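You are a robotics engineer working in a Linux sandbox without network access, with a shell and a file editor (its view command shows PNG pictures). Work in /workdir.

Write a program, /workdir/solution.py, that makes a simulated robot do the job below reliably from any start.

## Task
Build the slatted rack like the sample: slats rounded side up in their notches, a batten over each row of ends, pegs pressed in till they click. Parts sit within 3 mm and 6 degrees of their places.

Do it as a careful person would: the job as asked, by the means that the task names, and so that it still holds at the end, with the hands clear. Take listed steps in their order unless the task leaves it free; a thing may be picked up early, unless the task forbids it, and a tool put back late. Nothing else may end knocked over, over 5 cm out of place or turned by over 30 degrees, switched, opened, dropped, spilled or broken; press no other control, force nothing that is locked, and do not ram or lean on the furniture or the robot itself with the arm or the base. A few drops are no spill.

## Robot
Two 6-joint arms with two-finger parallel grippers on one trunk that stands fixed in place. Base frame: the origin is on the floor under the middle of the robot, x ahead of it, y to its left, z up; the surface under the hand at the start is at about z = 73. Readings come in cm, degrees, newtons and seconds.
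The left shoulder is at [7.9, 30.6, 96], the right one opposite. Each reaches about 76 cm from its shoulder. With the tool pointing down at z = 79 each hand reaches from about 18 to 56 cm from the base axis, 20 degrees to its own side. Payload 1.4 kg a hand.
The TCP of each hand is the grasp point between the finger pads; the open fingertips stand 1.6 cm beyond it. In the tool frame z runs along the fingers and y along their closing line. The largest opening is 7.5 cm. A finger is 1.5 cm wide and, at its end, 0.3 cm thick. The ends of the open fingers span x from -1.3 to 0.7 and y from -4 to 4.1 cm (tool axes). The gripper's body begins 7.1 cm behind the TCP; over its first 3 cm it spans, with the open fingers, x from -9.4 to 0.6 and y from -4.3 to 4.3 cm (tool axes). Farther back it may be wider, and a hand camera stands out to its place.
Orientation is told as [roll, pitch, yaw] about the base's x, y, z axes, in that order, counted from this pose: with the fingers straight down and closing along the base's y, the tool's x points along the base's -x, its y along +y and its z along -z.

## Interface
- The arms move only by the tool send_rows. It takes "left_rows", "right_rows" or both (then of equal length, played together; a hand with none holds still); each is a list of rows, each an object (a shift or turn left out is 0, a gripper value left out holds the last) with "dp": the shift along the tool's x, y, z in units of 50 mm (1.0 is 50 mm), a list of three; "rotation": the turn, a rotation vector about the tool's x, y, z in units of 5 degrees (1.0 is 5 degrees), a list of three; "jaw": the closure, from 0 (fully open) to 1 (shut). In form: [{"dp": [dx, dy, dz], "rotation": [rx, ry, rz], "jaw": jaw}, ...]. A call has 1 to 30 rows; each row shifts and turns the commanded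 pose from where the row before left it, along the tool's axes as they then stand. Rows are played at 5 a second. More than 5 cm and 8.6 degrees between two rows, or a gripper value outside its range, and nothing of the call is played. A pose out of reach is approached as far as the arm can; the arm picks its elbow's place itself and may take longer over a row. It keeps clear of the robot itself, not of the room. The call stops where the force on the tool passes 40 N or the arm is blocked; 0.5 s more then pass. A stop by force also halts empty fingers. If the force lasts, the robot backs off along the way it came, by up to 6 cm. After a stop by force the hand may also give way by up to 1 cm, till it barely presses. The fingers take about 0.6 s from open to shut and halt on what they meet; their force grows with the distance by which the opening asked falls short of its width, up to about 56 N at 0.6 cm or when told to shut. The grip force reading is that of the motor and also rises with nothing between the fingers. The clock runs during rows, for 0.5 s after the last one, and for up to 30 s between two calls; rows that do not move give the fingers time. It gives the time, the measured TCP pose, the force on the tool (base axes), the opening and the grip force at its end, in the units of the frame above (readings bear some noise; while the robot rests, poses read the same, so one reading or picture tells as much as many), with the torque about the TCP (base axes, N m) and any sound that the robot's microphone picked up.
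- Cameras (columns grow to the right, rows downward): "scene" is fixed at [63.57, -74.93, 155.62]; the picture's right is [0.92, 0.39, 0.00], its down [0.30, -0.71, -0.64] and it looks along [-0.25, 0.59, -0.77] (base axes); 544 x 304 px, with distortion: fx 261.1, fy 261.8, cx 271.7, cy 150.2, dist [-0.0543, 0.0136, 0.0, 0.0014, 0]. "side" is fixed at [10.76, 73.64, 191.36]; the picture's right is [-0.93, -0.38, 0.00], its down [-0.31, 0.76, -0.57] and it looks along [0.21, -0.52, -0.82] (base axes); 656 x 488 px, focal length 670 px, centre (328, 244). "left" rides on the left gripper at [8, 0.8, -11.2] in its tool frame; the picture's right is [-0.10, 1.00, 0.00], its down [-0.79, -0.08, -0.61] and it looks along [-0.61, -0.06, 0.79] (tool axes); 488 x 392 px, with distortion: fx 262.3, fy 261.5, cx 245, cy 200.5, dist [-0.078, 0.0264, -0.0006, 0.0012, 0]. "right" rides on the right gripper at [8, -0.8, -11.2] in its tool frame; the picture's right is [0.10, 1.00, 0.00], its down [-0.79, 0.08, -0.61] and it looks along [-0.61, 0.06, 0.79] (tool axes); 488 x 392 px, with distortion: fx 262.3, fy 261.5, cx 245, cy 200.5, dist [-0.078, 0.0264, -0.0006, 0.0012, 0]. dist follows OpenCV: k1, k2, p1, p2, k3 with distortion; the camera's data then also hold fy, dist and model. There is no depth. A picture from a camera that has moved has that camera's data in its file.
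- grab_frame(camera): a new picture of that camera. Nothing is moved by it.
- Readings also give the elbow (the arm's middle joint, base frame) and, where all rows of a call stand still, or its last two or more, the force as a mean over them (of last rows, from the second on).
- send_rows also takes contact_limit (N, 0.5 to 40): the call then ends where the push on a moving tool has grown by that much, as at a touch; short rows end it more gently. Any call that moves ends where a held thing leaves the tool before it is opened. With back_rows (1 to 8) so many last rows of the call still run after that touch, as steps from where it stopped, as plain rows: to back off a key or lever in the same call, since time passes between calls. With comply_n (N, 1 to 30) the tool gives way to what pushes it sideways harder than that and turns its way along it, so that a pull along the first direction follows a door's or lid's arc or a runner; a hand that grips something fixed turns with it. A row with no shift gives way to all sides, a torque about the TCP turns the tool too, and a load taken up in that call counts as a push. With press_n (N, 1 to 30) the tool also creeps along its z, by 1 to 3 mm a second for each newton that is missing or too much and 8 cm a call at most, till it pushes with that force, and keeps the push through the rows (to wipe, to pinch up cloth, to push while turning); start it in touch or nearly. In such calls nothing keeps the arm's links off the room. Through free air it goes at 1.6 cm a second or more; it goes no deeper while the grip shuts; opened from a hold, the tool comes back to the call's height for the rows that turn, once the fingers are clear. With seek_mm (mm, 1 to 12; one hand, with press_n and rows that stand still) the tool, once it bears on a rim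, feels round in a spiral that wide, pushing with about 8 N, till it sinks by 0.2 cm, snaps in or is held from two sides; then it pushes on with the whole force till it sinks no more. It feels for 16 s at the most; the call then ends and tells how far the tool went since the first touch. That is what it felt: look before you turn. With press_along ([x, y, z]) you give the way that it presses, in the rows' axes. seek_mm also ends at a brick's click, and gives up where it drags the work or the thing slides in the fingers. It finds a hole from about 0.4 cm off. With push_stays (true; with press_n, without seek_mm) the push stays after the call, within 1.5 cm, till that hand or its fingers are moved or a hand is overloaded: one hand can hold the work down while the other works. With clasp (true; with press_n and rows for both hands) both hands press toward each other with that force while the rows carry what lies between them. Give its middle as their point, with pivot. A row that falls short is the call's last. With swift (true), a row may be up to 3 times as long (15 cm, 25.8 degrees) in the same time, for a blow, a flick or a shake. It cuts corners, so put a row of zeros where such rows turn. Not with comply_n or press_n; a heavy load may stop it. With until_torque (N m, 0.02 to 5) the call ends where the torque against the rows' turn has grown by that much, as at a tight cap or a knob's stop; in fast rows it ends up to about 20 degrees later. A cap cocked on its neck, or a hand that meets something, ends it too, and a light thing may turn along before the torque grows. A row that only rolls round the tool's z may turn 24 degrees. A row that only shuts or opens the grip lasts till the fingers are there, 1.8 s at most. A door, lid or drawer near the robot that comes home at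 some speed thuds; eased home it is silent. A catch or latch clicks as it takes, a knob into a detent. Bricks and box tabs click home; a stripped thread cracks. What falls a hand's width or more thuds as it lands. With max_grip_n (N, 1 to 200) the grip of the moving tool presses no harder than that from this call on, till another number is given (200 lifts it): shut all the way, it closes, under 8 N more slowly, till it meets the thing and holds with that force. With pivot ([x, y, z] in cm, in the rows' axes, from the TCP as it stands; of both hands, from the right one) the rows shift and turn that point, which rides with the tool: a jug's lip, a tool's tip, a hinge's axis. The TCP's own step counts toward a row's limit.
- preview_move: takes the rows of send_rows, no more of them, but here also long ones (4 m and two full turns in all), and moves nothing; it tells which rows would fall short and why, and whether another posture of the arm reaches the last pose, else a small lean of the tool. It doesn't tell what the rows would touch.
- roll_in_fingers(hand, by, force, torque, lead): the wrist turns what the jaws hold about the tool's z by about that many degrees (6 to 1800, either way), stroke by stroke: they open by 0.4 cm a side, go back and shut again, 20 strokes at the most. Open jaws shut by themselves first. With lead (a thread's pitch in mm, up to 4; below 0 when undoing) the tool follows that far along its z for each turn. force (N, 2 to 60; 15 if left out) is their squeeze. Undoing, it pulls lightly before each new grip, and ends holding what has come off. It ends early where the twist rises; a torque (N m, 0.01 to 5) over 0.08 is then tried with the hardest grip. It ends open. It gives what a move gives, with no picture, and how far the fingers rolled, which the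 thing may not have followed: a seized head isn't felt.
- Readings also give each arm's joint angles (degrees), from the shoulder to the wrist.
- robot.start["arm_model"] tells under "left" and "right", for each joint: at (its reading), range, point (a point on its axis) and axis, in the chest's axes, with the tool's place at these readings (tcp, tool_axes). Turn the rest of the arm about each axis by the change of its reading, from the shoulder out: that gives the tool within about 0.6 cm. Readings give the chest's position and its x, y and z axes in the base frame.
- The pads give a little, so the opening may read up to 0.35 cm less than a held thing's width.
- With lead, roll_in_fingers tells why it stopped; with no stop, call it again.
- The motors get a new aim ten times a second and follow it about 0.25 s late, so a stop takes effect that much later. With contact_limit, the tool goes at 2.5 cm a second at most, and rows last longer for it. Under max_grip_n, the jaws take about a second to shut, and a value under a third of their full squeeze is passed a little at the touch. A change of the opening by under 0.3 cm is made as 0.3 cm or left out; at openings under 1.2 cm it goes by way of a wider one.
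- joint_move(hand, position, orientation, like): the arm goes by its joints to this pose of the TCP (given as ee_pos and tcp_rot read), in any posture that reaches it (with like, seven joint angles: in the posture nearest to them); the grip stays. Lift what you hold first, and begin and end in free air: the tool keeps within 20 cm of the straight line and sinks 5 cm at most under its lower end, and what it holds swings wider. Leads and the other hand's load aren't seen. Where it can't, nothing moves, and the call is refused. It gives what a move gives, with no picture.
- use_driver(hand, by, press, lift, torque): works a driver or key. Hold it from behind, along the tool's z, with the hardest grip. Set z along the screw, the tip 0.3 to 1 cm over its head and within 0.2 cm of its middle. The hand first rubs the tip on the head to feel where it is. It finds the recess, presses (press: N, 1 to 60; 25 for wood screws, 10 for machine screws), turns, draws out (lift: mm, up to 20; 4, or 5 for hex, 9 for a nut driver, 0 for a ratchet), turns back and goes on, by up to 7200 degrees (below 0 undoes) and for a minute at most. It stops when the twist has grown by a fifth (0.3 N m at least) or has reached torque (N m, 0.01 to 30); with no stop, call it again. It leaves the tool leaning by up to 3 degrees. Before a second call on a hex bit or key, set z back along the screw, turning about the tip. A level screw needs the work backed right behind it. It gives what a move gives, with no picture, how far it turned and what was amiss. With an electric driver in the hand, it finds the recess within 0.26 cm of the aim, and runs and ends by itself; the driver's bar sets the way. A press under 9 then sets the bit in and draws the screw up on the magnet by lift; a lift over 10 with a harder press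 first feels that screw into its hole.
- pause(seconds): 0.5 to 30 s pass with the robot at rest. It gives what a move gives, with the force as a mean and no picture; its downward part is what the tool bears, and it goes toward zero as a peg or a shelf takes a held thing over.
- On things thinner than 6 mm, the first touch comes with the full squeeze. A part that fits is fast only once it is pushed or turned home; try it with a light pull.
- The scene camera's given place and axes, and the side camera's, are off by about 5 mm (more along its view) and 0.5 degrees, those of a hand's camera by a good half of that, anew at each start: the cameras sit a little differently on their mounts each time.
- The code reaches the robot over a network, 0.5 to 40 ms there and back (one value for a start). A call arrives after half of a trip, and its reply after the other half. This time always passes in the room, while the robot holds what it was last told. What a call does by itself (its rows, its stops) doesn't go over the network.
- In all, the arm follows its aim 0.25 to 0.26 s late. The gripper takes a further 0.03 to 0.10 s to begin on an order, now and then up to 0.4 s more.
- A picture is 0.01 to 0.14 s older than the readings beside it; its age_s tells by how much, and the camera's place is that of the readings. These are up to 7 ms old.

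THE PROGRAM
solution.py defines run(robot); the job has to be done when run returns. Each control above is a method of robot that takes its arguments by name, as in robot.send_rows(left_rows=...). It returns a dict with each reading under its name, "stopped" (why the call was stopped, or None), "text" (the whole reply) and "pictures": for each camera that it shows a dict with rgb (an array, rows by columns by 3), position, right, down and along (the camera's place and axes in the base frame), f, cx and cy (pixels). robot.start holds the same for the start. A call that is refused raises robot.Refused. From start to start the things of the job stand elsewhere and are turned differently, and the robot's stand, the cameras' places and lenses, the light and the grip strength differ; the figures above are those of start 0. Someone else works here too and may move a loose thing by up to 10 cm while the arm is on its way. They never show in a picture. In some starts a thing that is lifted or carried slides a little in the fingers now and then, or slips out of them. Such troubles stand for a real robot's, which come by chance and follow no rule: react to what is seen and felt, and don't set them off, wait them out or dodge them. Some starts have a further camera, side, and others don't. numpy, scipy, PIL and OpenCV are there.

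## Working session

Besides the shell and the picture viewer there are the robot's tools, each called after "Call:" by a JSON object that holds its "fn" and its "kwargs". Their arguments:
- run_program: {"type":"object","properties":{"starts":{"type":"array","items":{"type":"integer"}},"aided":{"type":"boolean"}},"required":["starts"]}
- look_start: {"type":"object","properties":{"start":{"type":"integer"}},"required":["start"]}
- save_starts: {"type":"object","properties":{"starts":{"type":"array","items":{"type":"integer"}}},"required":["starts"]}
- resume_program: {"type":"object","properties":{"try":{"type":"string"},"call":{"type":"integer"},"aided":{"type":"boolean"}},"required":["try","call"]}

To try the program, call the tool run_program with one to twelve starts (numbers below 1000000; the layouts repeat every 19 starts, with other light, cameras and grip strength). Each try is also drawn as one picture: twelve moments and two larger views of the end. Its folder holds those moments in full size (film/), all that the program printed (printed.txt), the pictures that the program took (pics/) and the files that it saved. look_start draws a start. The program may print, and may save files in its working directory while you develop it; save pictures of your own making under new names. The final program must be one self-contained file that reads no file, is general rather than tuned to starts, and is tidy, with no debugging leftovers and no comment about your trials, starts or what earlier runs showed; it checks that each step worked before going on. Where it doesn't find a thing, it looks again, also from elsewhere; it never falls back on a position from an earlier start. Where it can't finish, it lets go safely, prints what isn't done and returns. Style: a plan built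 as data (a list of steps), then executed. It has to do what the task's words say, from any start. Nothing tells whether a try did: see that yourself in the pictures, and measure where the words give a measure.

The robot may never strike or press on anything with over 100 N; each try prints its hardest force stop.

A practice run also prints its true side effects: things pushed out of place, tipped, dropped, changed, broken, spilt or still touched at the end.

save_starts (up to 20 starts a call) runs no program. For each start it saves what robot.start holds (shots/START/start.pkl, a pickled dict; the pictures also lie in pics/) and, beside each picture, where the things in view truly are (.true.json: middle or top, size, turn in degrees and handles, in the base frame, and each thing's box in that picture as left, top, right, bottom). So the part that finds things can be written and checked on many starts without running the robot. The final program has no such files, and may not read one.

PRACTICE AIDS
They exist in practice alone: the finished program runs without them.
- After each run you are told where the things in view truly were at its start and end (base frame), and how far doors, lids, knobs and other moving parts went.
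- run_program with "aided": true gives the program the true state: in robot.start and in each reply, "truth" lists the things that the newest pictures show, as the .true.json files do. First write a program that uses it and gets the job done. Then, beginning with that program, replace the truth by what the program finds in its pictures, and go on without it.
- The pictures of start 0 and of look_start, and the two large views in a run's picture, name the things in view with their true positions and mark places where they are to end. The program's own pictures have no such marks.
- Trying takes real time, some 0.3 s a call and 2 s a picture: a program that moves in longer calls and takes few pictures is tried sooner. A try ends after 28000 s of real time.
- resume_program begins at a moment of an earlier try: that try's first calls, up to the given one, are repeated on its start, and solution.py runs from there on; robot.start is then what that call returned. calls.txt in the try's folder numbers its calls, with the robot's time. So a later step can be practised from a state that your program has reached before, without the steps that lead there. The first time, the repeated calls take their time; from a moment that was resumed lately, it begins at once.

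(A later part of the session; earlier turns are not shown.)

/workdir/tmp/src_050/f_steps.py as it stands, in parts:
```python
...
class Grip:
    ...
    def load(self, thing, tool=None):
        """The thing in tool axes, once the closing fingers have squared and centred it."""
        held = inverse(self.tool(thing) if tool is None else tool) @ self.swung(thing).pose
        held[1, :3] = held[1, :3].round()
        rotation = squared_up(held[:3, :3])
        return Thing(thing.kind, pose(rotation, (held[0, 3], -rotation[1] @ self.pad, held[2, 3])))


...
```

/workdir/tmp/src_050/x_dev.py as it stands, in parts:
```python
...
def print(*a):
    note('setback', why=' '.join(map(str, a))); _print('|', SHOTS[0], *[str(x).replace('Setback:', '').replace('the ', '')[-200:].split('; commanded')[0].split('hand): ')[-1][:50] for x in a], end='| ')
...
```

```bash
cd /workdir && python tmp/log.py 050_start64 list 76 270 place setback fetch relay stray rings 2>/dev/null | cut -c1-170 | head -90
```

```text
76 place name=seat_slat slat 4 from the right
76 fetch side=left cost=0.0 least=0.0 along=-4 yaw=0 lean=22 at=[39.75, 29.19, 72.56] lane=0
78 rings marks=[0.4699999988079071, 0.5099999904632568, 0.5099999904632568]
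79 setback why=Setback: stopped in row 8 (left hand): the held thing left the tool; the commanded pose is now the measured one
99 place name=seat_slat slat 4 from the right
99 fetch side=left cost=4.74 least=0.0 along=-5 yaw=0 lean=32 at=[40.32, 27.03, 72.57] lane=0
101 rings marks=[0.23000000417232513, 0.029999999329447746, 0.019999999552965164]
103 rings marks=[0.41999998688697815, 0.49000000953674316, 0.4099999964237213]
103 setback why=Setback: a pale slat lay off its flat side
113 place name=seat_slat slat 4 from the right
113 fetch side=left cost=4.54 least=0.0 along=-4 yaw=0 lean=32 at=[43.81, 25.2, 72.92] lane=0
115 rings marks=[0.38999998569488525, 0.49000000953674316, 0.4300000071525574]
120 place name=seat_slat slat 5 from the right
120 fetch side=right cost=0.0 least=0.0 along=-4 yaw=0 lean=22 at=[54.21, -24.94, 72.82] lane=0
122 rings marks=[0.30000001192092896, 0.3799999952316284, 0.3700000047683716]
127 place name=seat_slat slat 6 from the right
127 fetch side=left cost=2.04 least=0.0 along=-4 yaw=0 lean=22 at=[53.15, 39.76, 72.86] lane=0
129 rings marks=[0.47999998927116394, 0.5600000023841858, 0.5]
135 place name=seat_slat slat 7 from the right
135 fetch side=left cost=2.0 least=0.0 along=-4 yaw=0 lean=22 at=[40.91, 45.73, 72.79] lane=0
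137 rings marks=[0.5899999737739563, 0.550000011920929, 0.49000000953674316]
138 setback why=Setback: stopped in row 11 (left hand): the held thing left the tool; the commanded pose is now the measured one
158 place name=seat_slat slat 7 from the right
158 fetch side=left cost=6.47 least=1.07 along=-4 yaw=0 lean=32 at=[43.6, 43.31, 72.91] lane=0
160 rings marks=[0.03999999910593033, 0.019999999552965164, 0.019999999552965164]
162 rings marks=[0.05000000074505806, 0.019999999552965164, 0.019999999552965164]
164 rings marks=[0.019999999552965164, 0.029999999329447746, 0.019999999552965164]
166 rings marks=[0.019999999552965164, 0.019999999552965164, 0.029999999329447746]
168 rings marks=[0.029999999329447746, 0.029999999329447746, 0.019999999552965164]
170 rings marks=[0.03999999910593033, 0.029999999329447746, 0.019999999552965164]
170 setback why=Setback: a pale slat lay off its flat side
190 place name=seat_slat slat 7 from the right
190 relay side=left cost=9.06 direct=27.8 yaw=0 lean=42 skew=25 at=[71.45, 39.89, 72.84] to=[48.0, -18.0, 72.99] heading=0.0
192 rings marks=[0.3199999928474426, 0.3400000035762787, 0.20000000298023224]
193 fetch side=right cost=1.0 least=1.0 along=-5 yaw=0 lean=22 at=[48.01, -18.2, 73.6] lane=0
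195 rings marks=[0.5, 0.4699999988079071, 0.5199999809265137]
200 place name=seat_slat slat 8 from the right
200 relay side=left cost=1.59 direct=22.99 yaw=0 lean=22 skew=0 at=[44.49, 42.21, 72.75] to=[48.0, 26.0, 72.99] heading=0.0
202 rings marks=[0.029999999329447746, 0.019999999552965164, 0.019999999552965164]
204 rings marks=[0.019999999552965164, 0.019999999552965164, 0.019999999552965164]
206 rings marks=[0.029999999329447746, 0.019999999552965164, 0.019999999552965164]
208 rings marks=[0.029999999329447746, 0.019999999552965164, 0.029999999329447746]
210 rings marks=[0.029999999329447746, 0.029999999329447746, 0.029999999329447746]
212 rings marks=[0.029999999329447746, 0.019999999552965164, 0.029999999329447746]
212 setback why=Setback: a pale slat lay off its flat side
222 place name=seat_slat slat 8 from the right
222 fetch side=left cost=7.69 least=1.72 along=-5 yaw=0 lean=12 at=[44.25, 41.44, 72.79] lane=0
224 rings marks=[0.029999999329447746, 0.019999999552965164, 0.019999999552965164]
224 setback why=Setback: stopped in row 8 (left hand): the held thing left the tool; the commanded pose is now the measured one
234 place name=seat_slat slat 8 from the right
234 fetch side=left cost=13.13 least=1.67 along=-4 yaw=0 lean=12 at=[43.94, 42.41, 72.95] lane=0
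236 rings marks=[0.019999999552965164, 0.019999999552965164, 0.029999999329447746]
238 rings marks=[0.03999999910593033, 0.019999999552965164, 0.029999999329447746]
240 rings marks=[0.029999999329447746, 0.019999999552965164, 0.029999999329447746]
242 rings marks=[0.029999999329447746, 0.019999999552965164, 0.019999999552965164]
244 rings marks=[0.029999999329447746, 0.019999999552965164, 0.019999999552965164]
246 rings marks=[0.029999999329447746, 0.019999999552965164, 0.029999999329447746]
246 setback why=Setback: a pale slat lay off its flat side
256 place name=seat_slat slat 8 from the right
256 fetch side=left cost=4.44 least=1.67 along=-5 yaw=0 lean=32 at=[44.38, 37.49, 72.7] lane=0
258 rings marks=[0.019999999552965164, 0.009999999776482582, 0.019999999552965164]
260 rings marks=[0.029999999329447746, 0.019999999552965164, 0.019999999552965164]
262 rings marks=[0.029999999329447746, 0.009999999776482582, 0.009999999776482582]
264 rings marks=[0.029999999329447746, 0.009999999776482582, 0.009999999776482582]
266 rings marks=[0.029999999329447746, 0.009999999776482582, 0.019999999552965164]
268 rings marks=[0.019999999552965164, 0.019999999552965164, 0.019999999552965164]
268 setback why=Setback: a pale slat lay off its flat side
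```

View /workdir/tmp/a62.png

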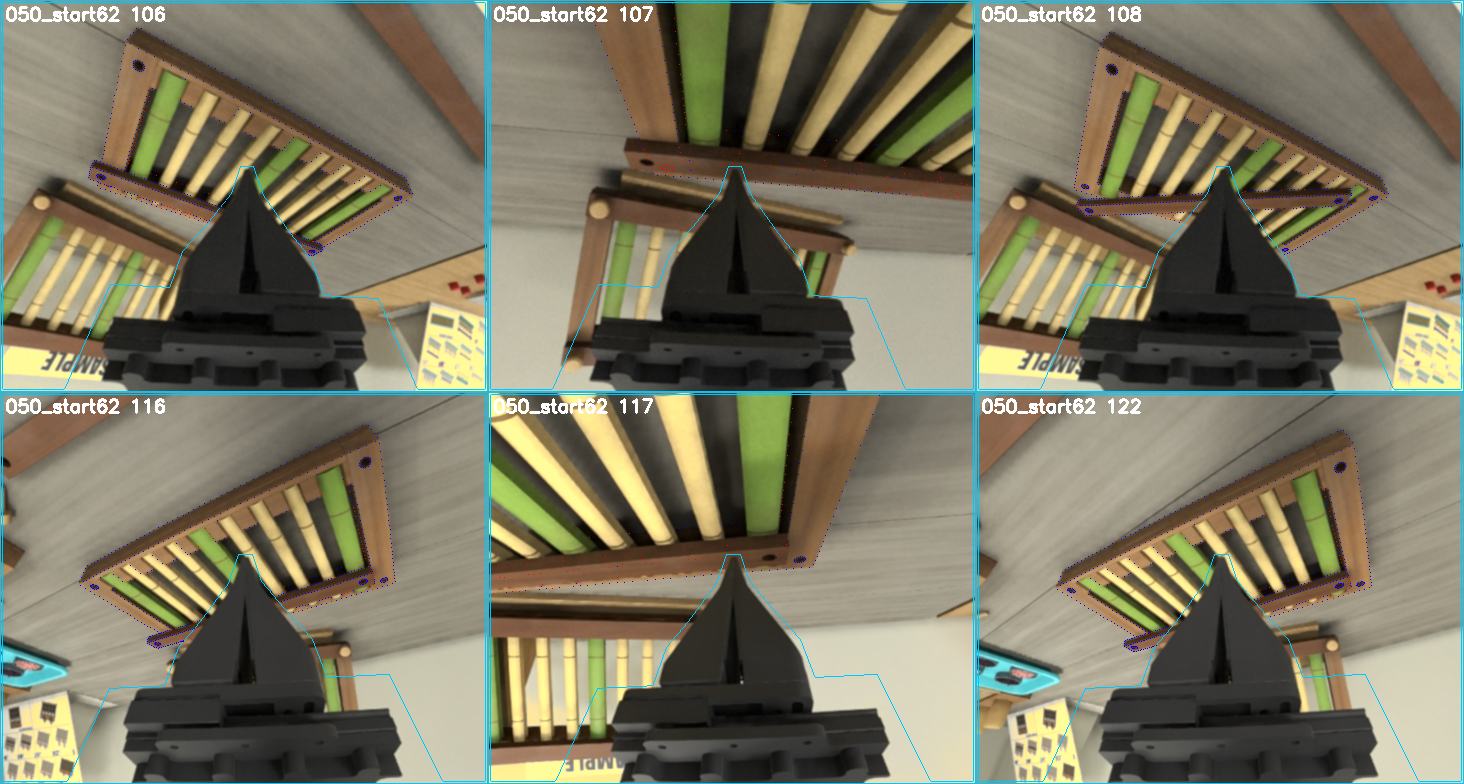

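```bash
cd /workdir && python tmp/sh.py 050_start74:74,75,78,79,100,102 k=1 cols=3 2>/dev/null; cp tmp/a.png tmp/a74.png; python tmp/log.py 050_start74 list 99 102 place setback fetch relay stray  2>/dev/null | cut -c1-200 | head -8;  python tmp/log.py 050_start64 list 160 162 send 2>/dev/null | cut -c1-110; cat src/b_shapes.py | sed -n 1,110p
```

```text
99 place name=put_right rack
99 stray kind=batten at=[29.57, 5.81, 76.24] yaw=180 lean=20
102 setback why=Setback: there is no room to put the batten down
102 setback why=Setback: there is no room to put the batten down
102 setback why=Setback: there is no room to put the batten down
102 setback why=Setback: there is no room to put the batten down
102 setback why=Setback: there is no room to put the batten down
102 setback why=Setback: there is no room to put the batten down
160 send left 7 t863.8 [38.86 43.83 75.3 ] o2.61 F[-1.7, -0.3, 1.5] ["left joints allow a turn about the tool'
160 send left 3 t865.0 [38.93 43.82 74.75] o2.58 F[-4.6, -0.8, 10.6] ["left joints allow a turn about the tool
160 send left 3 t866.1 [38.87 43.85 74.73] o2.58 F[-0.9, -0.1, 8.6] ["left joints allow a turn about the tool'
160 send left 2 t867.1 [38.81 43.88 74.72] o2.58 F[-1.3, -0.3, 8.7] ["left joints allow a turn about the tool'
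160 send left 15 t870.6 [39.01 43.94 75.47] o2.61 F[-0.8, 0.2, -1.0] ["left joints allow a turn about the tool
160 send left 3 t871.9 [39.01 43.94 75.47] o1.17 F[-0.1, 0.3, -0.9] ["left joints allow a turn about the tool'
160 send left 8 t874.0 [38.76 43.97 79.25] o1.17 F[-0.7, 0.0, -1.6] ["left joints allow a turn about the tool'
160 send left 25 t879.6 [39.38 44.21 79.14] o1.17 F[-0.9, -1.5, 1.5] ["left joints allow a turn about the tool
160 send left 6 t881.4 [39.43 44.02 75.35] o1.17 F[-1.2, -0.3, 0.9] ["left joints allow a turn about the tool'
160 send left 3 t882.5 [39.71 44.12 74.89] o1.17 F[0.3, 0.0, 2.7] ["left joints allow a turn about the tool's 
160 send left 3 t883.6 [39.77 44.12 74.89] o1.23 F[0.3, -0.3, 2.3] ["left joints allow a turn about the tool's
160 send left 3 t884.9 [39.8  43.74 75.41] o2.61 F[-0.9, 1.0, 3.7] ["left joints allow a turn about the tool's
160 send left 17 t888.8 [37.85 46.01 76.25] o2.64 F[0.0, 0.2, -0.9] ["left joints allow a turn about the tool'
160 send left 8 t890.9 [37.73 45.89 80.49] o2.64 F[-0.1, 1.1, -1.6] ["left joints allow a turn about the tool'
160 send left 12 t893.9 [39.31 42.93 79.13] o2.64 F[1.1, 1.4, 1.0] ["left joints allow a turn about the tool's
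161 send left 2 t894.9 [39.43 42.05 77.49] o2.64 F[0.7, -0.2, 1.2] ["left joints allow a turn about the tool's
162 send left 7 t896.9 [38.97 42.18 75.91] o2.64 F[-0.2, -1.0, 1.5] ["left joints allow a turn about the tool'
162 send left 3 t898.0 [39.07 42.24 74.95] o2.64 F[0.5, 0.8, 0.6] ["left joints allow a turn about the tool's 
162 send left 7 t899.9 [39.11 42.26 75.58] o2.64 F[-0.3, -1.8, -1.3] ["left joints allow a turn about the tool
162 send left 3 t901.2 [39.15 42.2  75.59] o1.17 F[-0.4, -0.2, -0.1] ["left joints allow a turn about the tool
162 send left 8 t903.3 [39.   42.17 79.86] o1.17 F[-0.2, -0.2, -2.0] ["left joints allow a turn about the tool
162 send left 25 t909.0 [39.39 43.61 78.95] o1.17 F[-0.9, -1.6, 0.3] ["left joints allow a turn about the tool
162 send left 6 t910.7 [39.39 43.76 75.17] o1.17 F[-1.1, -1.6, 1.1] ["left joints allow a turn about the tool'
162 send left 5 t912.2 [39.68 43.72 74.89] o1.17 F[-1.1, -1.3, 2.7] ["left joints allow a turn about the tool'
162 send left 3 t913.3 [39.75 43.65 74.85] o1.26 F[-1.8, -0.6, 2.9] ["left joints allow a turn about the tool'
162 send left 3 t914.6 [39.83 43.3  75.37] o2.61 F[-2.4, -0.4, 4.4] ["left joints allow a turn about the tool'
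162 send left 18 t918.9 [37.72 45.57 76.02] o2.64 F[-0.7, -2.1, -0.3] ["left joints allow a turn about the too
162 send left 8 t921.0 [37.69 45.55 80.48] o2.64 F[-0.2, 0.3, -0.8] ["left joints allow a turn about the tool'
162 send left 12 t924.0 [39.49 43.1  79.31] o2.64 F[1.2, 1.9, -1.2] ["left joints allow a turn about the tool'

# ---------------------------------------------------------------- drawings of the parts

class Shape:
    """Convex solids of one colour, with points along their edges and holes (x, y, z, radius)."""

    def __init__(self, solids, colour, holes=(), gap=0.5):
        self.colour, self.holes = np.log(colour), holes
        self.solids, self.corners = solids, np.vstack(solids)
        faces, points, tangents = [], [], []
        for corners in map(np.array, solids):
            hull = ConvexHull(corners)
            faces.append(np.unique(hull.equations.round(6), axis=0))
            for i, triangle in enumerate(hull.simplices):
                for k, j in enumerate(hull.neighbors[i]):
                    if i < j and norm(hull.equations[i] - hull.equations[j]) > 1e-4:
                        a, b = corners[np.delete(triangle, k)]
                        count = int(norm(b - a) / gap + 0.7)
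                        points += [a + (b - a) * (n + 0.5) / count for n in range(count)]
                        tangents += [(b - a) / norm(b - a)] * count
        for (x, y, z, radius), angle in itertools.product(holes, np.arange(16) * np.pi / 8):
            points.append((x + radius * np.cos(angle), y + radius * np.sin(angle), z))
            tangents.append((-np.sin(angle), np.cos(angle), 0))
        self.points, self.tangents = np.array(points), np.array(tangents)
        self.faces = faces
        self.bounds = np.array([(np.min(solid, 0), np.max(solid, 0)) for solid in solids])

    def cast(self, origin, rays):
        """How far each ray goes to the shape, the normal there, and whether it is in a hole."""
        depth, normal = np.full(len(rays), np.inf), np.zeros((len(rays), 3))
        slabs = (self.bounds - origin).astype(np.float32)[..., None] / rays.T.astype(np.float32)
        near, far = slabs.min(1).max(1), slabs.max(1).min(1)
        for faces, passing in zip(self.faces, (near <= far) & (far > 0)):
            i = np.flatnonzero(passing)
            if len(i):
                slope = rays[i] @ faces[:, :3].T
                reach = -(faces[:, :3] @ origin + faces[:, 3]) / slope
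                entries = np.where(slope < 0, reach, -np.inf)
                entry, leave = entries.max(1), np.where(slope > 0, reach, np.inf).min(1)
                hit = (0 < entry) & (entry < leave) & (entry < depth[i])
                depth[i[hit]], normal[i[hit]] = entry[hit], faces[entries[hit].argmax(1), :3]
        spot = origin + np.minimum(depth, 1e3)[:, None] * rays
        hollow = np.zeros(len(rays), bool)
        for x, y, z, radius in self.holes:
            hollow |= (norm(spot[:, :2] - (x, y), axis=1) < radius) & (abs(spot[:, 2] - z) < 0.01)
        return depth, normal, hollow


def box(xs, ys, zs):
    return np.array(list(itertools.product(xs, ys, zs)), float)


def turned(*profile):
    """A solid turned about x from (x, radius) pairs."""
    angles = np.arange(20) * np.pi / 10
    return np.array([(x, r * np.cos(a), r * np.sin(a)) for x, r in profile for a in angles])


TABLE_COLOUR, HOLE_COLOUR = np.log((140, 135, 120)), np.log((35, 24, 16))
FRAME_HALF, FRAME_TOP, NOTCH_FLOOR, NOTCH_PITCH = (10.0, 17.6), 3.0, 1.75, 3.359
HOLE_X, HOLE_Y = 8.6, 16.32
SLAT_HALF, SLAT_TOP, BATTEN_HALF, BATTEN_TOP = 9.3, 1.2, 17.6, 1.1
PEG_HEAD, PEG_TIP, PEG_RADIUS, PEG_SHANK, PEG_RESTS = 0.7, 3.5, 0.9, 0.37, (0, 12.5)
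WIDTH = {"green slat": 2.0, "pale slat": 1.3, "batten": 2.4, "peg": 2 * PEG_RADIUS}
PATTERN = (["green slat"] + ["pale slat"] * 3) * 2 + ["green slat"]
NOTCH_Y = (np.arange(len(PATTERN)) - len(PATTERN) // 2) * NOTCH_PITCH


def frame_shape():
    (half_x, half_y), rail, wall, bar = FRAME_HALF, 7.2, 9.425, 15.05
    halves = np.array([WIDTH[kind] / 2 + 0.07 for kind in PATTERN])
    solids = []
    for s in (-1, 1):
        solids.append(box((-half_x, half_x), (s * bar, s * half_y), (0, FRAME_TOP)))
        solids.append(box((s * rail, s * half_x), (-bar, bar), (0, NOTCH_FLOOR)))
        solids.append(box((s * wall, s * half_x), (-bar, bar), (NOTCH_FLOOR, FRAME_TOP)))
        for tooth in zip(np.r_[-bar, NOTCH_Y + halves], np.r_[NOTCH_Y - halves, bar]):
            crown = tooth + np.array([0.12, -0.12]) * (np.abs(tooth) < bar)
            root = box((s * rail, s * wall), tooth, (NOTCH_FLOOR, FRAME_TOP - 0.18))
            solids.append(np.vstack([root, box((s * rail, s * wall), crown, [FRAME_TOP])]))
    holes = [(x, y, FRAME_TOP, 0.45) for x in (-HOLE_X, HOLE_X) for y in (-HOLE_Y, HOLE_Y)]
    return Shape(solids, (150, 105, 68), holes, gap=0.7)


def slat_shape(width, colour, side=0.85, top=SLAT_TOP):
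    across = np.linspace(-1, 1, 7)
    outline = [(-1, 0), (1, 0)] + list(zip(across, top - (top - side) * across ** 2))
    corners = [(x, y * width / 2, z) for x in (-SLAT_HALF, SLAT_HALF) for y, z in outline]
    return Shape([corners], colour, gap=0.3)


def batten_shape(hole=0.48):
    half = WIDTH["batten"] / 2
    solid = box((-BATTEN_HALF, BATTEN_HALF), (-half, half), (0, BATTEN_TOP))
    return Shape([solid], (130, 88, 65), [(x, 0, BATTEN_TOP, hole) for x in (-HOLE_Y, HOLE_Y)], 0.4)


def peg_shape():
    head = turned((-PEG_HEAD, 0.7), (0.3 - PEG_HEAD, PEG_RADIUS), (PEG_HEAD, PEG_RADIUS))
    stem = turned((PEG_HEAD, PEG_SHANK), (PEG_TIP - 0.4, PEG_SHANK), (PEG_TIP, 0.22))
    return Shape([head, stem], (190, 150, 95), gap=0.15)


SHAPES = {"frame": frame_shape(), "batten": batten_shape(), "peg": peg_shape(),
          "green slat": slat_shape(WIDTH["green slat"], (120, 150, 55)),
          "pale slat": slat_shape(WIDTH["pale slat"], (215, 195, 130)),
          "edgewise slat": slat_shape(SLAT_TOP, (120, 150, 55), 1.9, WIDTH["green slat"])}
SHAPES["standing peg"] = Shape([apply(shift(z=PEG_HEAD) @ turn("y", -90), solid)
                                for solid in SHAPES["peg"].solids], (190, 150, 95), gap=0.15)
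```

View /workdir/tmp/a74.png

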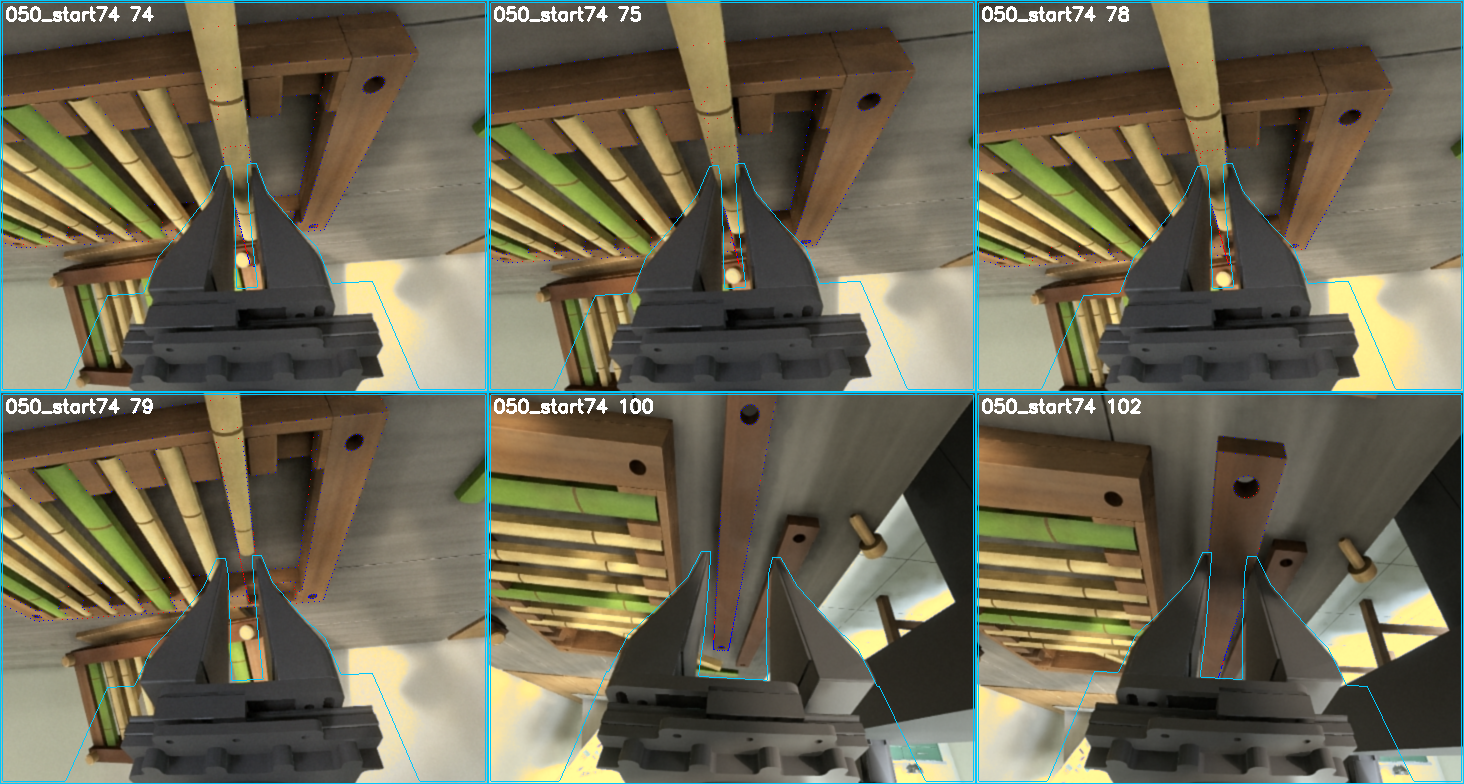

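```bash
cd /workdir && python tmp/log.py 050_start74 list 70 79 fit send 2>/dev/null | cut -c1-130 | head -70; sed -n 110,150p src/b_shapes.py
```

```text
70 fit pale slat 0.08 d[-0.4  -1.43 -0.21 -0.14 -0.13 -0.01] at [45.08 51.23 72.68]
70 fit pale slat 0.08 d[-1.23 -1.44 -0.25 -0.12 -0.2   0.01] at [45.44 51.18 72.64]
70 fit pale slat 0.04 d[ 1.17 -1.43 -0.21 -0.19 -0.09 -0.02] at [45.45 51.19 72.68]
70 send left 3 t318.3 [40.57 52.02 77.  ] o2.58 F[0.6, 1.7, -0.5] ["left joints allow a turn about the tool's z of: [70.0, -170.0]
71 fit pale slat 0.08 d[ 0.15 -0.02  0.48  0.17  0.22 -0.24] at [45.22 51.2  73.16]
71 send left 7 t320.4 [40.64 51.55 75.34] o2.58 F[-1.4, -0.4, 1.5] ["left joints allow a turn about the tool's z of: [70.0, -170.0
71 send left 7 t322.3 [40.98 52.   75.67] o2.58 F[0.6, 1.0, -0.1] ["left joints allow a turn about the tool's z of: [70.0, -170.0]
71 send left 7 t324.2 [40.71 51.67 75.39] o2.58 F[-0.5, 1.1, -0.1] ["left joints allow a turn about the tool's z of: [70.0, -170.0
71 send left 3 t325.4 [40.55 51.71 75.09] o2.58 F[0.1, 0.3, 3.5] ["left joints allow a turn about the tool's z of: [70.0, -170.0]"
71 send left 3 t326.7 [40.62 51.81 75.09] o1.18 F[-0.2, -0.7, 2.0] ["left joints allow a turn about the tool's z of: [70.0, -170.0
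71 send left 9 t329.1 [40.67 51.71 79.19] o1.18 F[-0.2, 0.4, -2.1] ["left joints allow a turn about the tool's z of: [70.0, -170.0
72 fit pale slat 0.41 d[ 0.17 -0.01  0.02  0.14  0.02 -0.15] at [45.39 51.09 77.21]
72 fit pale slat 0.01 d[-0.12 -0.01  0.02  0.18  0.02 -0.17] at [44.4  51.22 77.22]
72 fit pale slat 0.41 d[-0.46 -0.02  0.01  0.16  0.   -0.17] at [45.45 51.08 77.2 ]
72 fit pale slat 0.01 d[-0.13 -0.01  0.02  0.2   0.02 -0.19] at [43.7  51.31 77.23]
72 fit pale slat 0.03 d[-0.1  -0.02  0.01  0.11  0.01 -0.15] at [46.51 50.94 77.19]
72 fit pale slat 0.01 d[-0.21 -0.    0.02  0.2   0.02 -0.2 ] at [42.93 51.41 77.23]
72 fit pale slat 0.03 d[-0.14 -0.02  0.01  0.09  0.01 -0.11] at [47.16 50.85 77.18]
72 fit pale slat 0.01 d[-0.27 -0.    0.03  0.23  0.02 -0.18] at [42.17 51.52 77.24]
72 fit pale slat 0.03 d[-0.14 -0.02  0.01  0.07  0.   -0.07] at [47.86 50.76 77.17]
72 send left 30 t336.1 [40.82 18.4  80.04] o1.18 F[0.3, 2.0, -0.3] ["left joints allow a turn about the tool's z of: [130.0, -110.
72 send left 1 t336.8 [40.73 18.15 79.95] o1.18 F[-1.1, 1.2, 0.1] ["left joints allow a turn about the tool's z of: [130.0, -110.0
73 fit frame 0.65 d[-0.03 -0.04  0.14  0.08 -0.01 -0.06] at [44.99  7.77 73.14]
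73 fit pale slat 0.62 d[-0.01  0.01  0.02  0.02  0.32  0.03] at [45.62 17.94 78.29]
73 send left 6 t338.8 [40.99 17.99 78.73] o1.18 F[0.6, 0.5, 0.0] ["left joints allow a turn about the tool's z of: [130.0, -110.0]
74 fit frame 0.78 d[ 0.01 -0.05  0.03 -0.01  0.   -0.01] at [45.    7.72 73.16]
74 fit pale slat 0.45 d[0.07 0.01 0.07 0.   0.37 0.01] at [45.99 17.76 77.23]
74 fit pale slat 0.59 d[0.19 0.01 0.02 0.1  0.02 0.1 ] at [46.12 17.76 77.18]
74 fit pale slat 0.02 d[-0.05  0.01  0.02  0.11  0.    0.08] at [45.18 17.79 77.13]
74 fit pale slat 0.63 d[-0.47  0.01  0.    0.11  0.    0.12] at [46.15 17.76 77.17]
74 fit pale slat 0.01 d[-0.2   0.01  0.01  0.13  0.02  0.09] at [44.33 17.82 77.07]
74 fit pale slat 0.04 d[-0.19  0.02  0.01  0.07  0.01  0.18] at [47.14 17.73 77.23]
74 fit pale slat 0.05 d[-0.13  0.01  0.02  0.13  0.01  0.08] at [43.7  17.85 77.04]
74 fit pale slat 0.03 d[-0.07  0.03  0.01  0.06  0.    0.27] at [47.95 17.7  77.29]
74 fit pale slat 0.06 d[-0.61  0.    0.    0.16  0.03  0.07] at [42.53 17.89 76.96]
74 fit pale slat 0.23 d[0.06 0.03 0.   0.04 0.03 0.33] at [48.78 17.67 77.33]
74 send left 25 t344.9 [40.98 18.   77.59] o1.18 F[-1.5, -0.3, 3.3] ["left joints allow a turn about the tool's z of: [130.0, -110
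75 fit frame 0.79 d[ 0.07  0.14 -0.02 -0.03  0.04  0.19] at [45.08  7.86 73.15]
75 fit pale slat 0.08 d[ 0.03  0.01  0.02 -0.02  0.23  0.07] at [46.06 17.79 75.87]
75 fit pale slat 0.47 d[0.51 0.06 0.01 0.02 0.04 0.63] at [46.55 17.82 75.87]
75 fit pale slat 0.48 d[0.02 0.05 0.01 0.06 0.01 0.68] at [45.35 17.86 75.85]
75 fit pale slat 0.51 d[-0.13  0.07 -0.    0.03  0.02  0.65] at [46.61 17.82 75.86]
75 fit pale slat 0.01 d[-0.15  0.04  0.01  0.09  0.03  0.74] at [44.48 17.89 75.83]
75 fit pale slat 0.52 d[-0.78  0.06 -0.02  0.03 -0.    0.67] at [46.65 17.82 75.84]
75 fit pale slat 0.03 d[-0.13  0.04  0.01  0.12  0.04  0.77] at [43.81 17.91 75.82]
75 fit pale slat 0.02 d[-0.05  0.08 -0.01 -0.    0.02  0.65] at [48.08 17.78 75.88]
75 fit pale slat 0.01 d[-0.24  0.02  0.02  0.15  0.03  0.82] at [43.   17.93 75.81]
75 fit pale slat 0.02 d[-0.09  0.08 -0.01 -0.04  0.    0.5 ] at [48.75 17.75 75.89]
75 send left 14 t348.7 [40.45 18.07 78.76] o1.18 F[0.0, 0.6, -1.8] ["left joints allow a turn about the tool's z of: [130.0, -110.
76 fit frame 0.67 d[-0.04 -0.15  0.07 -0.01 -0.1  -0.19] at [45.03  7.71 73.22]
76 fit pale slat 0.62 d[-0.    0.01  0.01  0.01  0.24  0.03] at [46.09 17.85 77.31]
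76 send left 3 t350.1 [40.03 18.12 78.57] o1.18 F[0.4, 0.1, -0.1] ["left joints allow a turn about the tool's z of: [130.0, -110.0
76 send left 3 t351.2 [40.21 18.   78.57] o1.18 F[-1.2, 1.7, 0.2] ["left joints allow a turn about the tool's z of: [130.0, -110.0
77 fit frame 0.78 d[-0.02  0.01 -0.05  0.02  0.03 -0.05] at [45.01  7.72 73.17]
77 fit pale slat 0.68 d[-0.02 -0.    0.01  0.02  0.13  0.01] at [45.8  17.76 77.13]
77 send left 25 t357.0 [40.19 18.06 77.47] o1.18 F[-4.2, 1.4, 5.3] ["left joints allow a turn about the tool's z of: [130.0, -110.
78 fit frame 0.79 d[ 0.06  0.15 -0.05  0.09  0.07  0.25] at [45.08  7.86 73.12]
78 fit pale slat 0.44 d[-0.01  0.01 -0.04 -0.01  0.29  0.04] at [45.7  17.85 75.67]
78 fit pale slat 0.31 d[-0.15  0.05  0.    0.07  0.03  0.55] at [45.55 17.9  75.72]
78 fit pale slat 0.26 d[-0.13  0.04  0.    0.08  0.03  0.54] at [44.87 17.91 75.71]
78 fit pale slat 0.27 d[-0.41  0.04 -0.    0.04  0.    0.41] at [46.   17.87 75.71]
78 fit pale slat 0.02 d[-0.14  0.04  0.01  0.1   0.03  0.62] at [44.17 17.95 75.71]
78 fit pale slat 0.03 d[-0.15  0.05 -0.    0.02  0.02  0.44] at [46.96 17.84 75.72]
78 fit pale slat 0.01 d[-0.07  0.03  0.02  0.11  0.03  0.61] at [43.54 17.96 75.72]
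78 fit pale slat 0.05 d[-0.12  0.04 -0.01 -0.03  0.    0.3 ] at [47.69 17.8  75.72]
78 fit pale slat 0.04 d[-0.21  0.02  0.02  0.13  0.02  0.65] at [42.7  17.99 75.71]
78 fit pale slat 0.22 d[-0.37  0.05 -0.02 -0.03 -0.01  0.35] at [48.13 17.79 75.72]
78 send left 3 t359.0 [40.38 18.   77.37] o1.77 F[-0.9, -0.1, 0.9] ["left joints allow a turn about the tool's z of: [130.0, -110.
78 send left 9 t361.3 [40.5  17.92 81.88] o1.77 F[-0.6, 0.2, -1.8] ["left joints allow a turn about the tool's z of: [130.0, -110.
79 fit frame 0.78 d[-0.07 -0.05  0.04 -0.06  0.02 -0.1 ] at [45.01  7.81 73.16]


def finger_solids(opening, sections):
    """Both fingers, from their cross sections (z, far x, near x, inner y, outer y)."""
    rings = [box(xs, ys, [z]) for z, xs, ys in ((s[0], s[1:3], s[3:]) for s in sections)]
    pieces = [np.vstack(pair) + (0, opening / 2, 0) for pair in zip(rings, rings[1:])]
    return pieces + [piece * (1, -1, 1) for piece in pieces]


def fingertips_shape():
    shape = Shape(finger_solids(FULL_OPENING, FINGER[:3]), (45, 45, 43), gap=0.2)
    low = shape.points[:, 2] > -2.2
    shape.points, shape.tangents = shape.points[low], shape.tangents[low]
    return shape


FULL_OPENING = 7.5
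FINGER = [(1.6, -0.62, 0.6, 0, 0.27), (-1.14, -2.67, 0.67, 0, 0.69), (-3.5, -4.56, 0.62, 0.13, 1.7),
          (-4.8, -5.6, 0.6, 0.2, 2.35), (-6.4, -7, 0.6, 0.3, 2.5)]
PALM = box((-9.4, 0.6), (-4.4, 4.4), (-10.1, -6.4))
SHAPES["fingertips"] = fingertips_shape()


class Thing:
    """A part of some kind at some pose; score tells how well its edges were found.

    A loose part is astray if it lies on or in the frame, or on another part.
    """

    def __init__(self, kind, where, score=0.0, astray=False):
        self.kind, self.pose, self.score, self.astray = kind, where, score, astray
        self.shape, self.certainty, self.share = SHAPES[kind], None, 0.0

    @property
    def centre(self):
        return self.pose[:3, 3]
```

```bash
cd /workdir && ls -ld --time-style=full-iso runs/050_start* runs/049* | awk '{print $7,$9}' | cut -c1-8,19-60; python - <<'E'
import pickle,glob,time
for d in sorted(glob.glob('runs/050_*'))+['runs/049_start50']:
    L=pickle.load(open(d+'/log.pkl','rb')); t=[e['real'] for e in L if e['tag']=='look']
    print(d, time.strftime('%H:%M',time.gmtime(t[0])), time.strftime('%H:%M',time.gmtime(t[-1])), len(t))
E
sed -n 1,215p src/c_vision.py
```

```text
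14:38:16 runs/049_start50
15:13:06 runs/050_start62
15:16:59 runs/050_start63
15:46:40 runs/050_start64
15:26:37 runs/050_start65
15:19:25 runs/050_start66
15:16:38 runs/050_start67
15:25:13 runs/050_start68
15:41:40 runs/050_start69
15:21:02 runs/050_start70
15:22:32 runs/050_start71
14:53:03 runs/050_start74
15:22:41 runs/050_start78
runs/050_start62 14:40 15:12 276
runs/050_start63 14:39 15:16 180
runs/050_start64 14:40 15:45 356
runs/050_start65 14:40 15:25 242
runs/050_start66 14:40 15:18 163
runs/050_start67 14:40 15:15 191
runs/050_start68 14:40 15:24 222
runs/050_start69 14:39 15:40 242
runs/050_start70 14:39 15:19 197
runs/050_start71 14:39 15:21 199
runs/050_start74 14:39 14:51 102
runs/050_start78 14:40 15:21 198
runs/049_start50 14:15 14:37 77

# ---------------------------------------------------------------- seeing

GAMMA, LUMA, DRAWING_ERROR = 2.2, np.float32([0.3, 0.59, 0.11]), 0.07
OPPONENT = np.array([[0.33, 0.45, 0.22], [1.3, -1.3, 0], [0.65, 0.65, -1.3]])
TABLE_HUE = OPPONENT[1:] @ TABLE_COLOUR
PALE_TINT = np.float32([1.14, 1, 0.62])


def camera_pose(picture):
    axes = np.c_[picture["right"], picture["down"], picture["along"]]
    return pose(squared_up(axes), picture["position"])


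def hues(colours):
    return np.log(colours) @ OPPONENT[1:].T


def balanced(rgb):
    """A picture without its colour cast, and with the hue that glare bleaches out of pale wood."""
    sparse = rgb[::4, ::4]
    grey = (norm(hues(sparse) - TABLE_HUE, axis=2) < 0.35) & (abs(sparse[..., 1] - 155) < 85)
    cast = np.median(hues(sparse[grey]), axis=0) - TABLE_HUE if grey.any() else np.zeros(2)
    neutral = rgb / np.exp(np.linalg.solve(OPPONENT, np.r_[0, cast])).astype(np.float32)
    bleached = ((rgb[..., :2].min(2, keepdims=True) - 222) / 20).clip(0, 1)
    return neutral + bleached * (neutral[..., 1:2] * PALE_TINT - neutral)


class View:
    """A picture with its lens and the pose that it was taken from."""

    def __init__(self, picture, where):
        self.pose = where
        rgb = picture["rgb"].astype(np.float32) + 4
        layers = np.dstack([balanced(rgb), (rgb @ LUMA) ** GAMMA])
        self.layers = cv2.GaussianBlur(layers, (0, 0), 0.6)
        self.image = self.layers[..., :3]
        self.focal = np.array([picture["f"], picture.get("fy", picture["f"])])
        self.middle = np.array([picture["cx"], picture["cy"]])
        self.lens = np.array(picture.get("dist", np.zeros(5)), float)
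        self.hidden = self.cover([])

    def cover(self, solids):
        """A mask of the picture's rim and of what these solids (in camera axes) cover."""
        mask = np.ones(self.image.shape[:2], np.uint8)
        mask[1:-1, 1:-1] = 0
        for corners in solids:
            if corners[:, 2].max() > 3:
                cv2.fillConvexPoly(mask, cv2.convexHull(self.pixels(corners).astype(np.int32)), 1)
        return cv2.dilate(mask, np.ones((5, 5), np.uint8))

    def pixels(self, points):
        x, y = (points[:, :2] / np.maximum(points[:, 2:], 0.5)).T
        k1, k2, p1, p2, k3 = self.lens
        r2 = x * x + y * y
        gain = 1 + np.polyval([k3, k2, k1, 0], np.minimum(r2, 3))
        return self.middle + self.focal * np.c_[x * gain + 2 * p1 * x * y + p2 * (r2 + 2 * x * x),
                                                y * gain + 2 * p2 * x * y + p1 * (r2 + 2 * y * y)]

    def rays(self, pixels):
        """World directions through these pixels, one unit deep along the camera's axis."""
        flat = cv2.undistortPoints(((pixels - self.middle) / self.focal)[:, None], np.eye(3),
                                   self.lens)[:, 0]
        return np.c_[flat, np.ones(len(flat))] @ self.pose[:3, :3].T + 1e-9

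    def shows(self, points):
        """Which of these points (in camera axes) are in the clear part of the picture."""
        column, row = np.clip(self.pixels(points), 0, np.array(self.hidden.shape[::-1]) - 1).T
        ahead = (points[:, 2] > 3) & (norm(points[:, :2], axis=1) < 1.5 * points[:, 2])
        return ahead & (self.hidden[row.astype(int), column.astype(int)] == 0)

    def sample(self, pixels):
        return cv2.remap(self.layers, pixels.astype(np.float32), None, cv2.INTER_LINEAR,
                         borderMode=cv2.BORDER_REPLICATE)


def paint(things, origin, rays):
    """The depth and the (logarithmic) colour expected along each ray."""
    depth, colour = np.full(len(rays), np.inf), np.tile(TABLE_COLOUR, (len(rays), 1))
    for thing in things:
        rotation = thing.pose[:3, :3]
        eye = (origin - thing.centre) @ rotation
        reach, normal, hollow = thing.shape.cast(eye, rays @ rotation)
        shade = np.log(0.55 + 0.6 * (normal @ rotation[2]).clip(0, 0.75))
        own = np.where(hollow[:, None], HOLE_COLOUR, thing.shape.colour + shade[:, None])
        colour[reach < depth] = own[reach < depth]
        depth = np.minimum(depth, reach)
    return depth, colour


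def image_edges(view, thing, index):
    """Where these edge points of a thing fall in a view, and the direction across each edge."""
    seen_from = inverse(view.pose) @ thing.pose
    points = thing.shape.points[index]
    pixels = view.pixels(apply(seen_from, points))
    along = view.pixels(apply(seen_from, points + 0.02 * thing.shape.tangents[index])) - pixels
    length = norm(along, axis=1) + 1e-9
    return pixels, np.c_[-along[:, 1], along[:, 0]] / length[:, None], length / 0.02


def expected_edges(view, thing, scene):
    """The edge points of a thing that should show in a view, with the colour step at each
    and the side (-1, 1, or 0 for both) on which the thing's own hue lies."""
    points = apply(inverse(view.pose) @ thing.pose, thing.shape.points)
    index = np.flatnonzero(view.shows(points))
    if not len(index):
        return index, None, None
    pixels, across, scale = image_edges(view, thing, index)
    probes = pixels + np.array([-2.0, -0.05, 0.05, 2.0])[:, None, None] * across
    depth, colour = paint(scene, view.pose[:3, 3], view.rays(probes.reshape(-1, 2)))
    depth, colour = depth.reshape(4, -1), colour.reshape(4, -1, 3)
    step = (colour[3] - colour[0]) @ OPPONENT.T
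    tints = norm(np.diff(colour, axis=0) @ OPPONENT[1:].T, axis=2)
    light = np.exp(GAMMA * colour @ LUMA)
    jumps = abs(np.diff(light, axis=0)) / light.max(0)
    new_hue = norm(step[:, 1:], axis=1) > 0.12
    curved = thing.kind.endswith(("slat", "peg"))
    rounded = new_hue & (tints[1] > 0.1) & curved
    alone = rounded | (jumps[0] + jumps[2] < np.maximum(jumps[1], 0.3))
    alone &= tints[0] + tints[2] < tints[1] + 0.35
    plain = (new_hue & (tints[1] > 0.1)) | ((jumps[1] > 0.45) & (new_hue | (abs(step[:, 0]) > 0.2)))
    plain &= new_hue | (not curved)
    in_front = points[index, 2] - depth[1:3].min(0) < np.where(rounded, 1.5, 0.25)
    keep = plain & alone & in_front & (scale > 2)
    own = norm((colour - thing.shape.colour) @ OPPONENT[1:].T, axis=2) < 0.01
    step *= np.where(new_hue[:, None], (0.3, 1, 1), (1, 0, 0))
    return index[keep], step[keep], (new_hue * (1.0 * own[3] - own[0]))[keep]


def summit(curves, weights):
    """The place (in samples, with its fraction) and height of each curve's best local peak."""
    before, here, after = curves[:, :-2], curves[:, 1:-1], curves[:, 2:]
    heights = here * (here >= before) * (here >= after)
    rows, best = np.arange(len(curves)), (heights * weights[..., 1:-1]).argmax(1)
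    fraction = (before - after) / np.minimum(before - 2 * here + after, -1e-9) / 2
    allowed = heights * (weights[..., 1:-1] > 0)
    return best + 1 + fraction[rows, best].clip(-1, 1), allowed[rows, best]


def find_edges(view, thing, pixels, across, steps, sides, reach):
    """How far across each expected edge the picture has such a step; nan where it has none.

    Colour picks the edge; brightness, which is sharper, places it wherever it changes too.
    """
    offsets = np.arange(-reach - 2, reach + 2.01, 0.5)
    line = pixels[:, None] + offsets[:, None] * across[:, None]
    along = np.c_[across[:, 1], -across[:, 0]][:, None]
    profile = sum(view.sample(line + k * along) for k in (-1, 0, 1)) / 3
    slope, offsets = profile[:, 2:] - profile[:, :-2], offsets[1:-1]
    level = cv2.blur(profile[:, 1:-1], (9, 1), borderType=cv2.BORDER_REPLICATE)
    sought = steps / norm(steps, axis=1, keepdims=True) @ OPPONENT
    match = (slope[..., :3] / level[..., :3] * sought[:, None]).sum(2)
    weights = np.exp(-0.6 * (offsets / reach) ** 2)
    if thing.kind == "fingertips":
        match = abs(match)
    else:
        strange = norm(hues(profile[..., :3]) - OPPONENT[1:] @ thing.shape.colour, axis=2)
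        match = np.maximum(match, 0.6 * (strange[:, :-2] - strange[:, 2:]) * sides[:, None])
        inner = np.where(sides[:, None] > 0, np.roll(strange, -4, 1), np.roll(strange, 4, 1))
        weights = weights * (0.3 + np.exp(-(inner[:, 1:-1] / 0.3) ** 2))
    place, height = summit(match, weights)
    polarity = np.where(steps[:, 1:].any(1)[:, None], np.sign(slope[..., 3]), np.sign(steps[:, :1]))
    contrast = slope[..., 3] * polarity / level[np.arange(len(place)), place.astype(int), 3:]
    apart = abs(np.arange(len(offsets)) - place[:, None])
    closeness = np.maximum(1 - (apart / 4.5) ** 2, 0.1 * (apart < 10))
    sharp_place, sharpness = summit(contrast, closeness)
    sharp = sharpness > np.where(abs(sharp_place - place) < 4.5, 0.1, 1)
    found = offsets[0] + np.where(sharp, sharp_place, place) / 2
    return np.where(height > 0.02, found, np.nan)


def measure_edges(lead, expected, reach):
    """How far the expected edges are off, and how they move when the leading part does."""
    slopes, offsets = [], []
    for view, part, index, steps, sides in expected:
        pixels, across, _ = image_edges(view, part, index)
        distance = apply(inverse(view.pose) @ part.pose, part.shape.points[index])[:, 2]
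        blur = np.maximum(1, DRAWING_ERROR * view.focal[0] / distance)
        offsets.append(find_edges(view, part, pixels, across, steps, sides, reach) / blur)
        points = apply(inverse(lead.pose) @ part.pose, part.shape.points[index])
        moved = [view.pixels(apply(inverse(view.pose) @ lead.pose @ twist(1e-4 * e), points))
                 for e in np.eye(6)]
        slopes.append((((np.array(moved) - pixels) * across).sum(2) / blur).T / 1e-4)
    return np.vstack(slopes), np.concatenate(offsets)


def fit(views, thing, others, doubt, reach, riders=()):
    """Moves a thing, with riders on it, till its edges lie on those found within reach pixels.

    doubt tells how far it may be off along (cm) and about (degrees) its own axes. The score is
    the share of the expected edges that is found, in the direction where that share is least.
    """
    guess, prior = thing.pose, np.diag((np.array(doubt) * np.repeat([1, np.pi / 180], 3)) ** -2.0)
    parts = [Thing(part.kind, part.pose) for part in (thing, *riders)]
    thing, seats = parts[0], [inverse(guess) @ rider.pose for rider in riders]
    for turn_number, reach in enumerate([r for r in (20, 14, 10, 7, 4) if r <= reach] + [3, 2]):
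        if turn_number % 3 == 0 or reach == 2:
            expected = [(view, part, *expected_edges(view, part, [*parts, *others]))
                        for view in views for part in parts]
            expected = [entry for entry in expected if len(entry[2])]
        if sum(len(entry[2]) for entry in expected) < 12:
            return Thing(thing.kind, guess)
        slopes, offsets = measure_edges(thing, expected, reach)
        found, offsets = np.isfinite(offsets), np.nan_to_num(offsets)
        so_far, step = untwist(inverse(guess) @ thing.pose), np.zeros(6)
        for width in np.geomspace(0.5 * reach, max(0.5, 0.12 * reach), 5):
            weighted = slopes.T * (found / (1 + ((offsets - slopes @ step) / width) ** 2))
            step = np.linalg.solve(weighted @ slopes + prior, weighted @ offsets - prior @ so_far)
        thing.pose = thing.pose @ twist(step)
        for rider, seat in zip(parts[1:], seats):
            rider.pose = thing.pose @ seat
    agreeing = slopes[found & (abs(offsets - slopes @ step) < 0.9)]
    thing.certainty, thing.share = agreeing.T @ agreeing, len(agreeing) / len(slopes)
    shares = np.linalg.solve(slopes.T @ slopes + prior, thing.certainty + prior)
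    thing.score = min(np.linalg.eigvals(shares).real.min(), thing.share)
```

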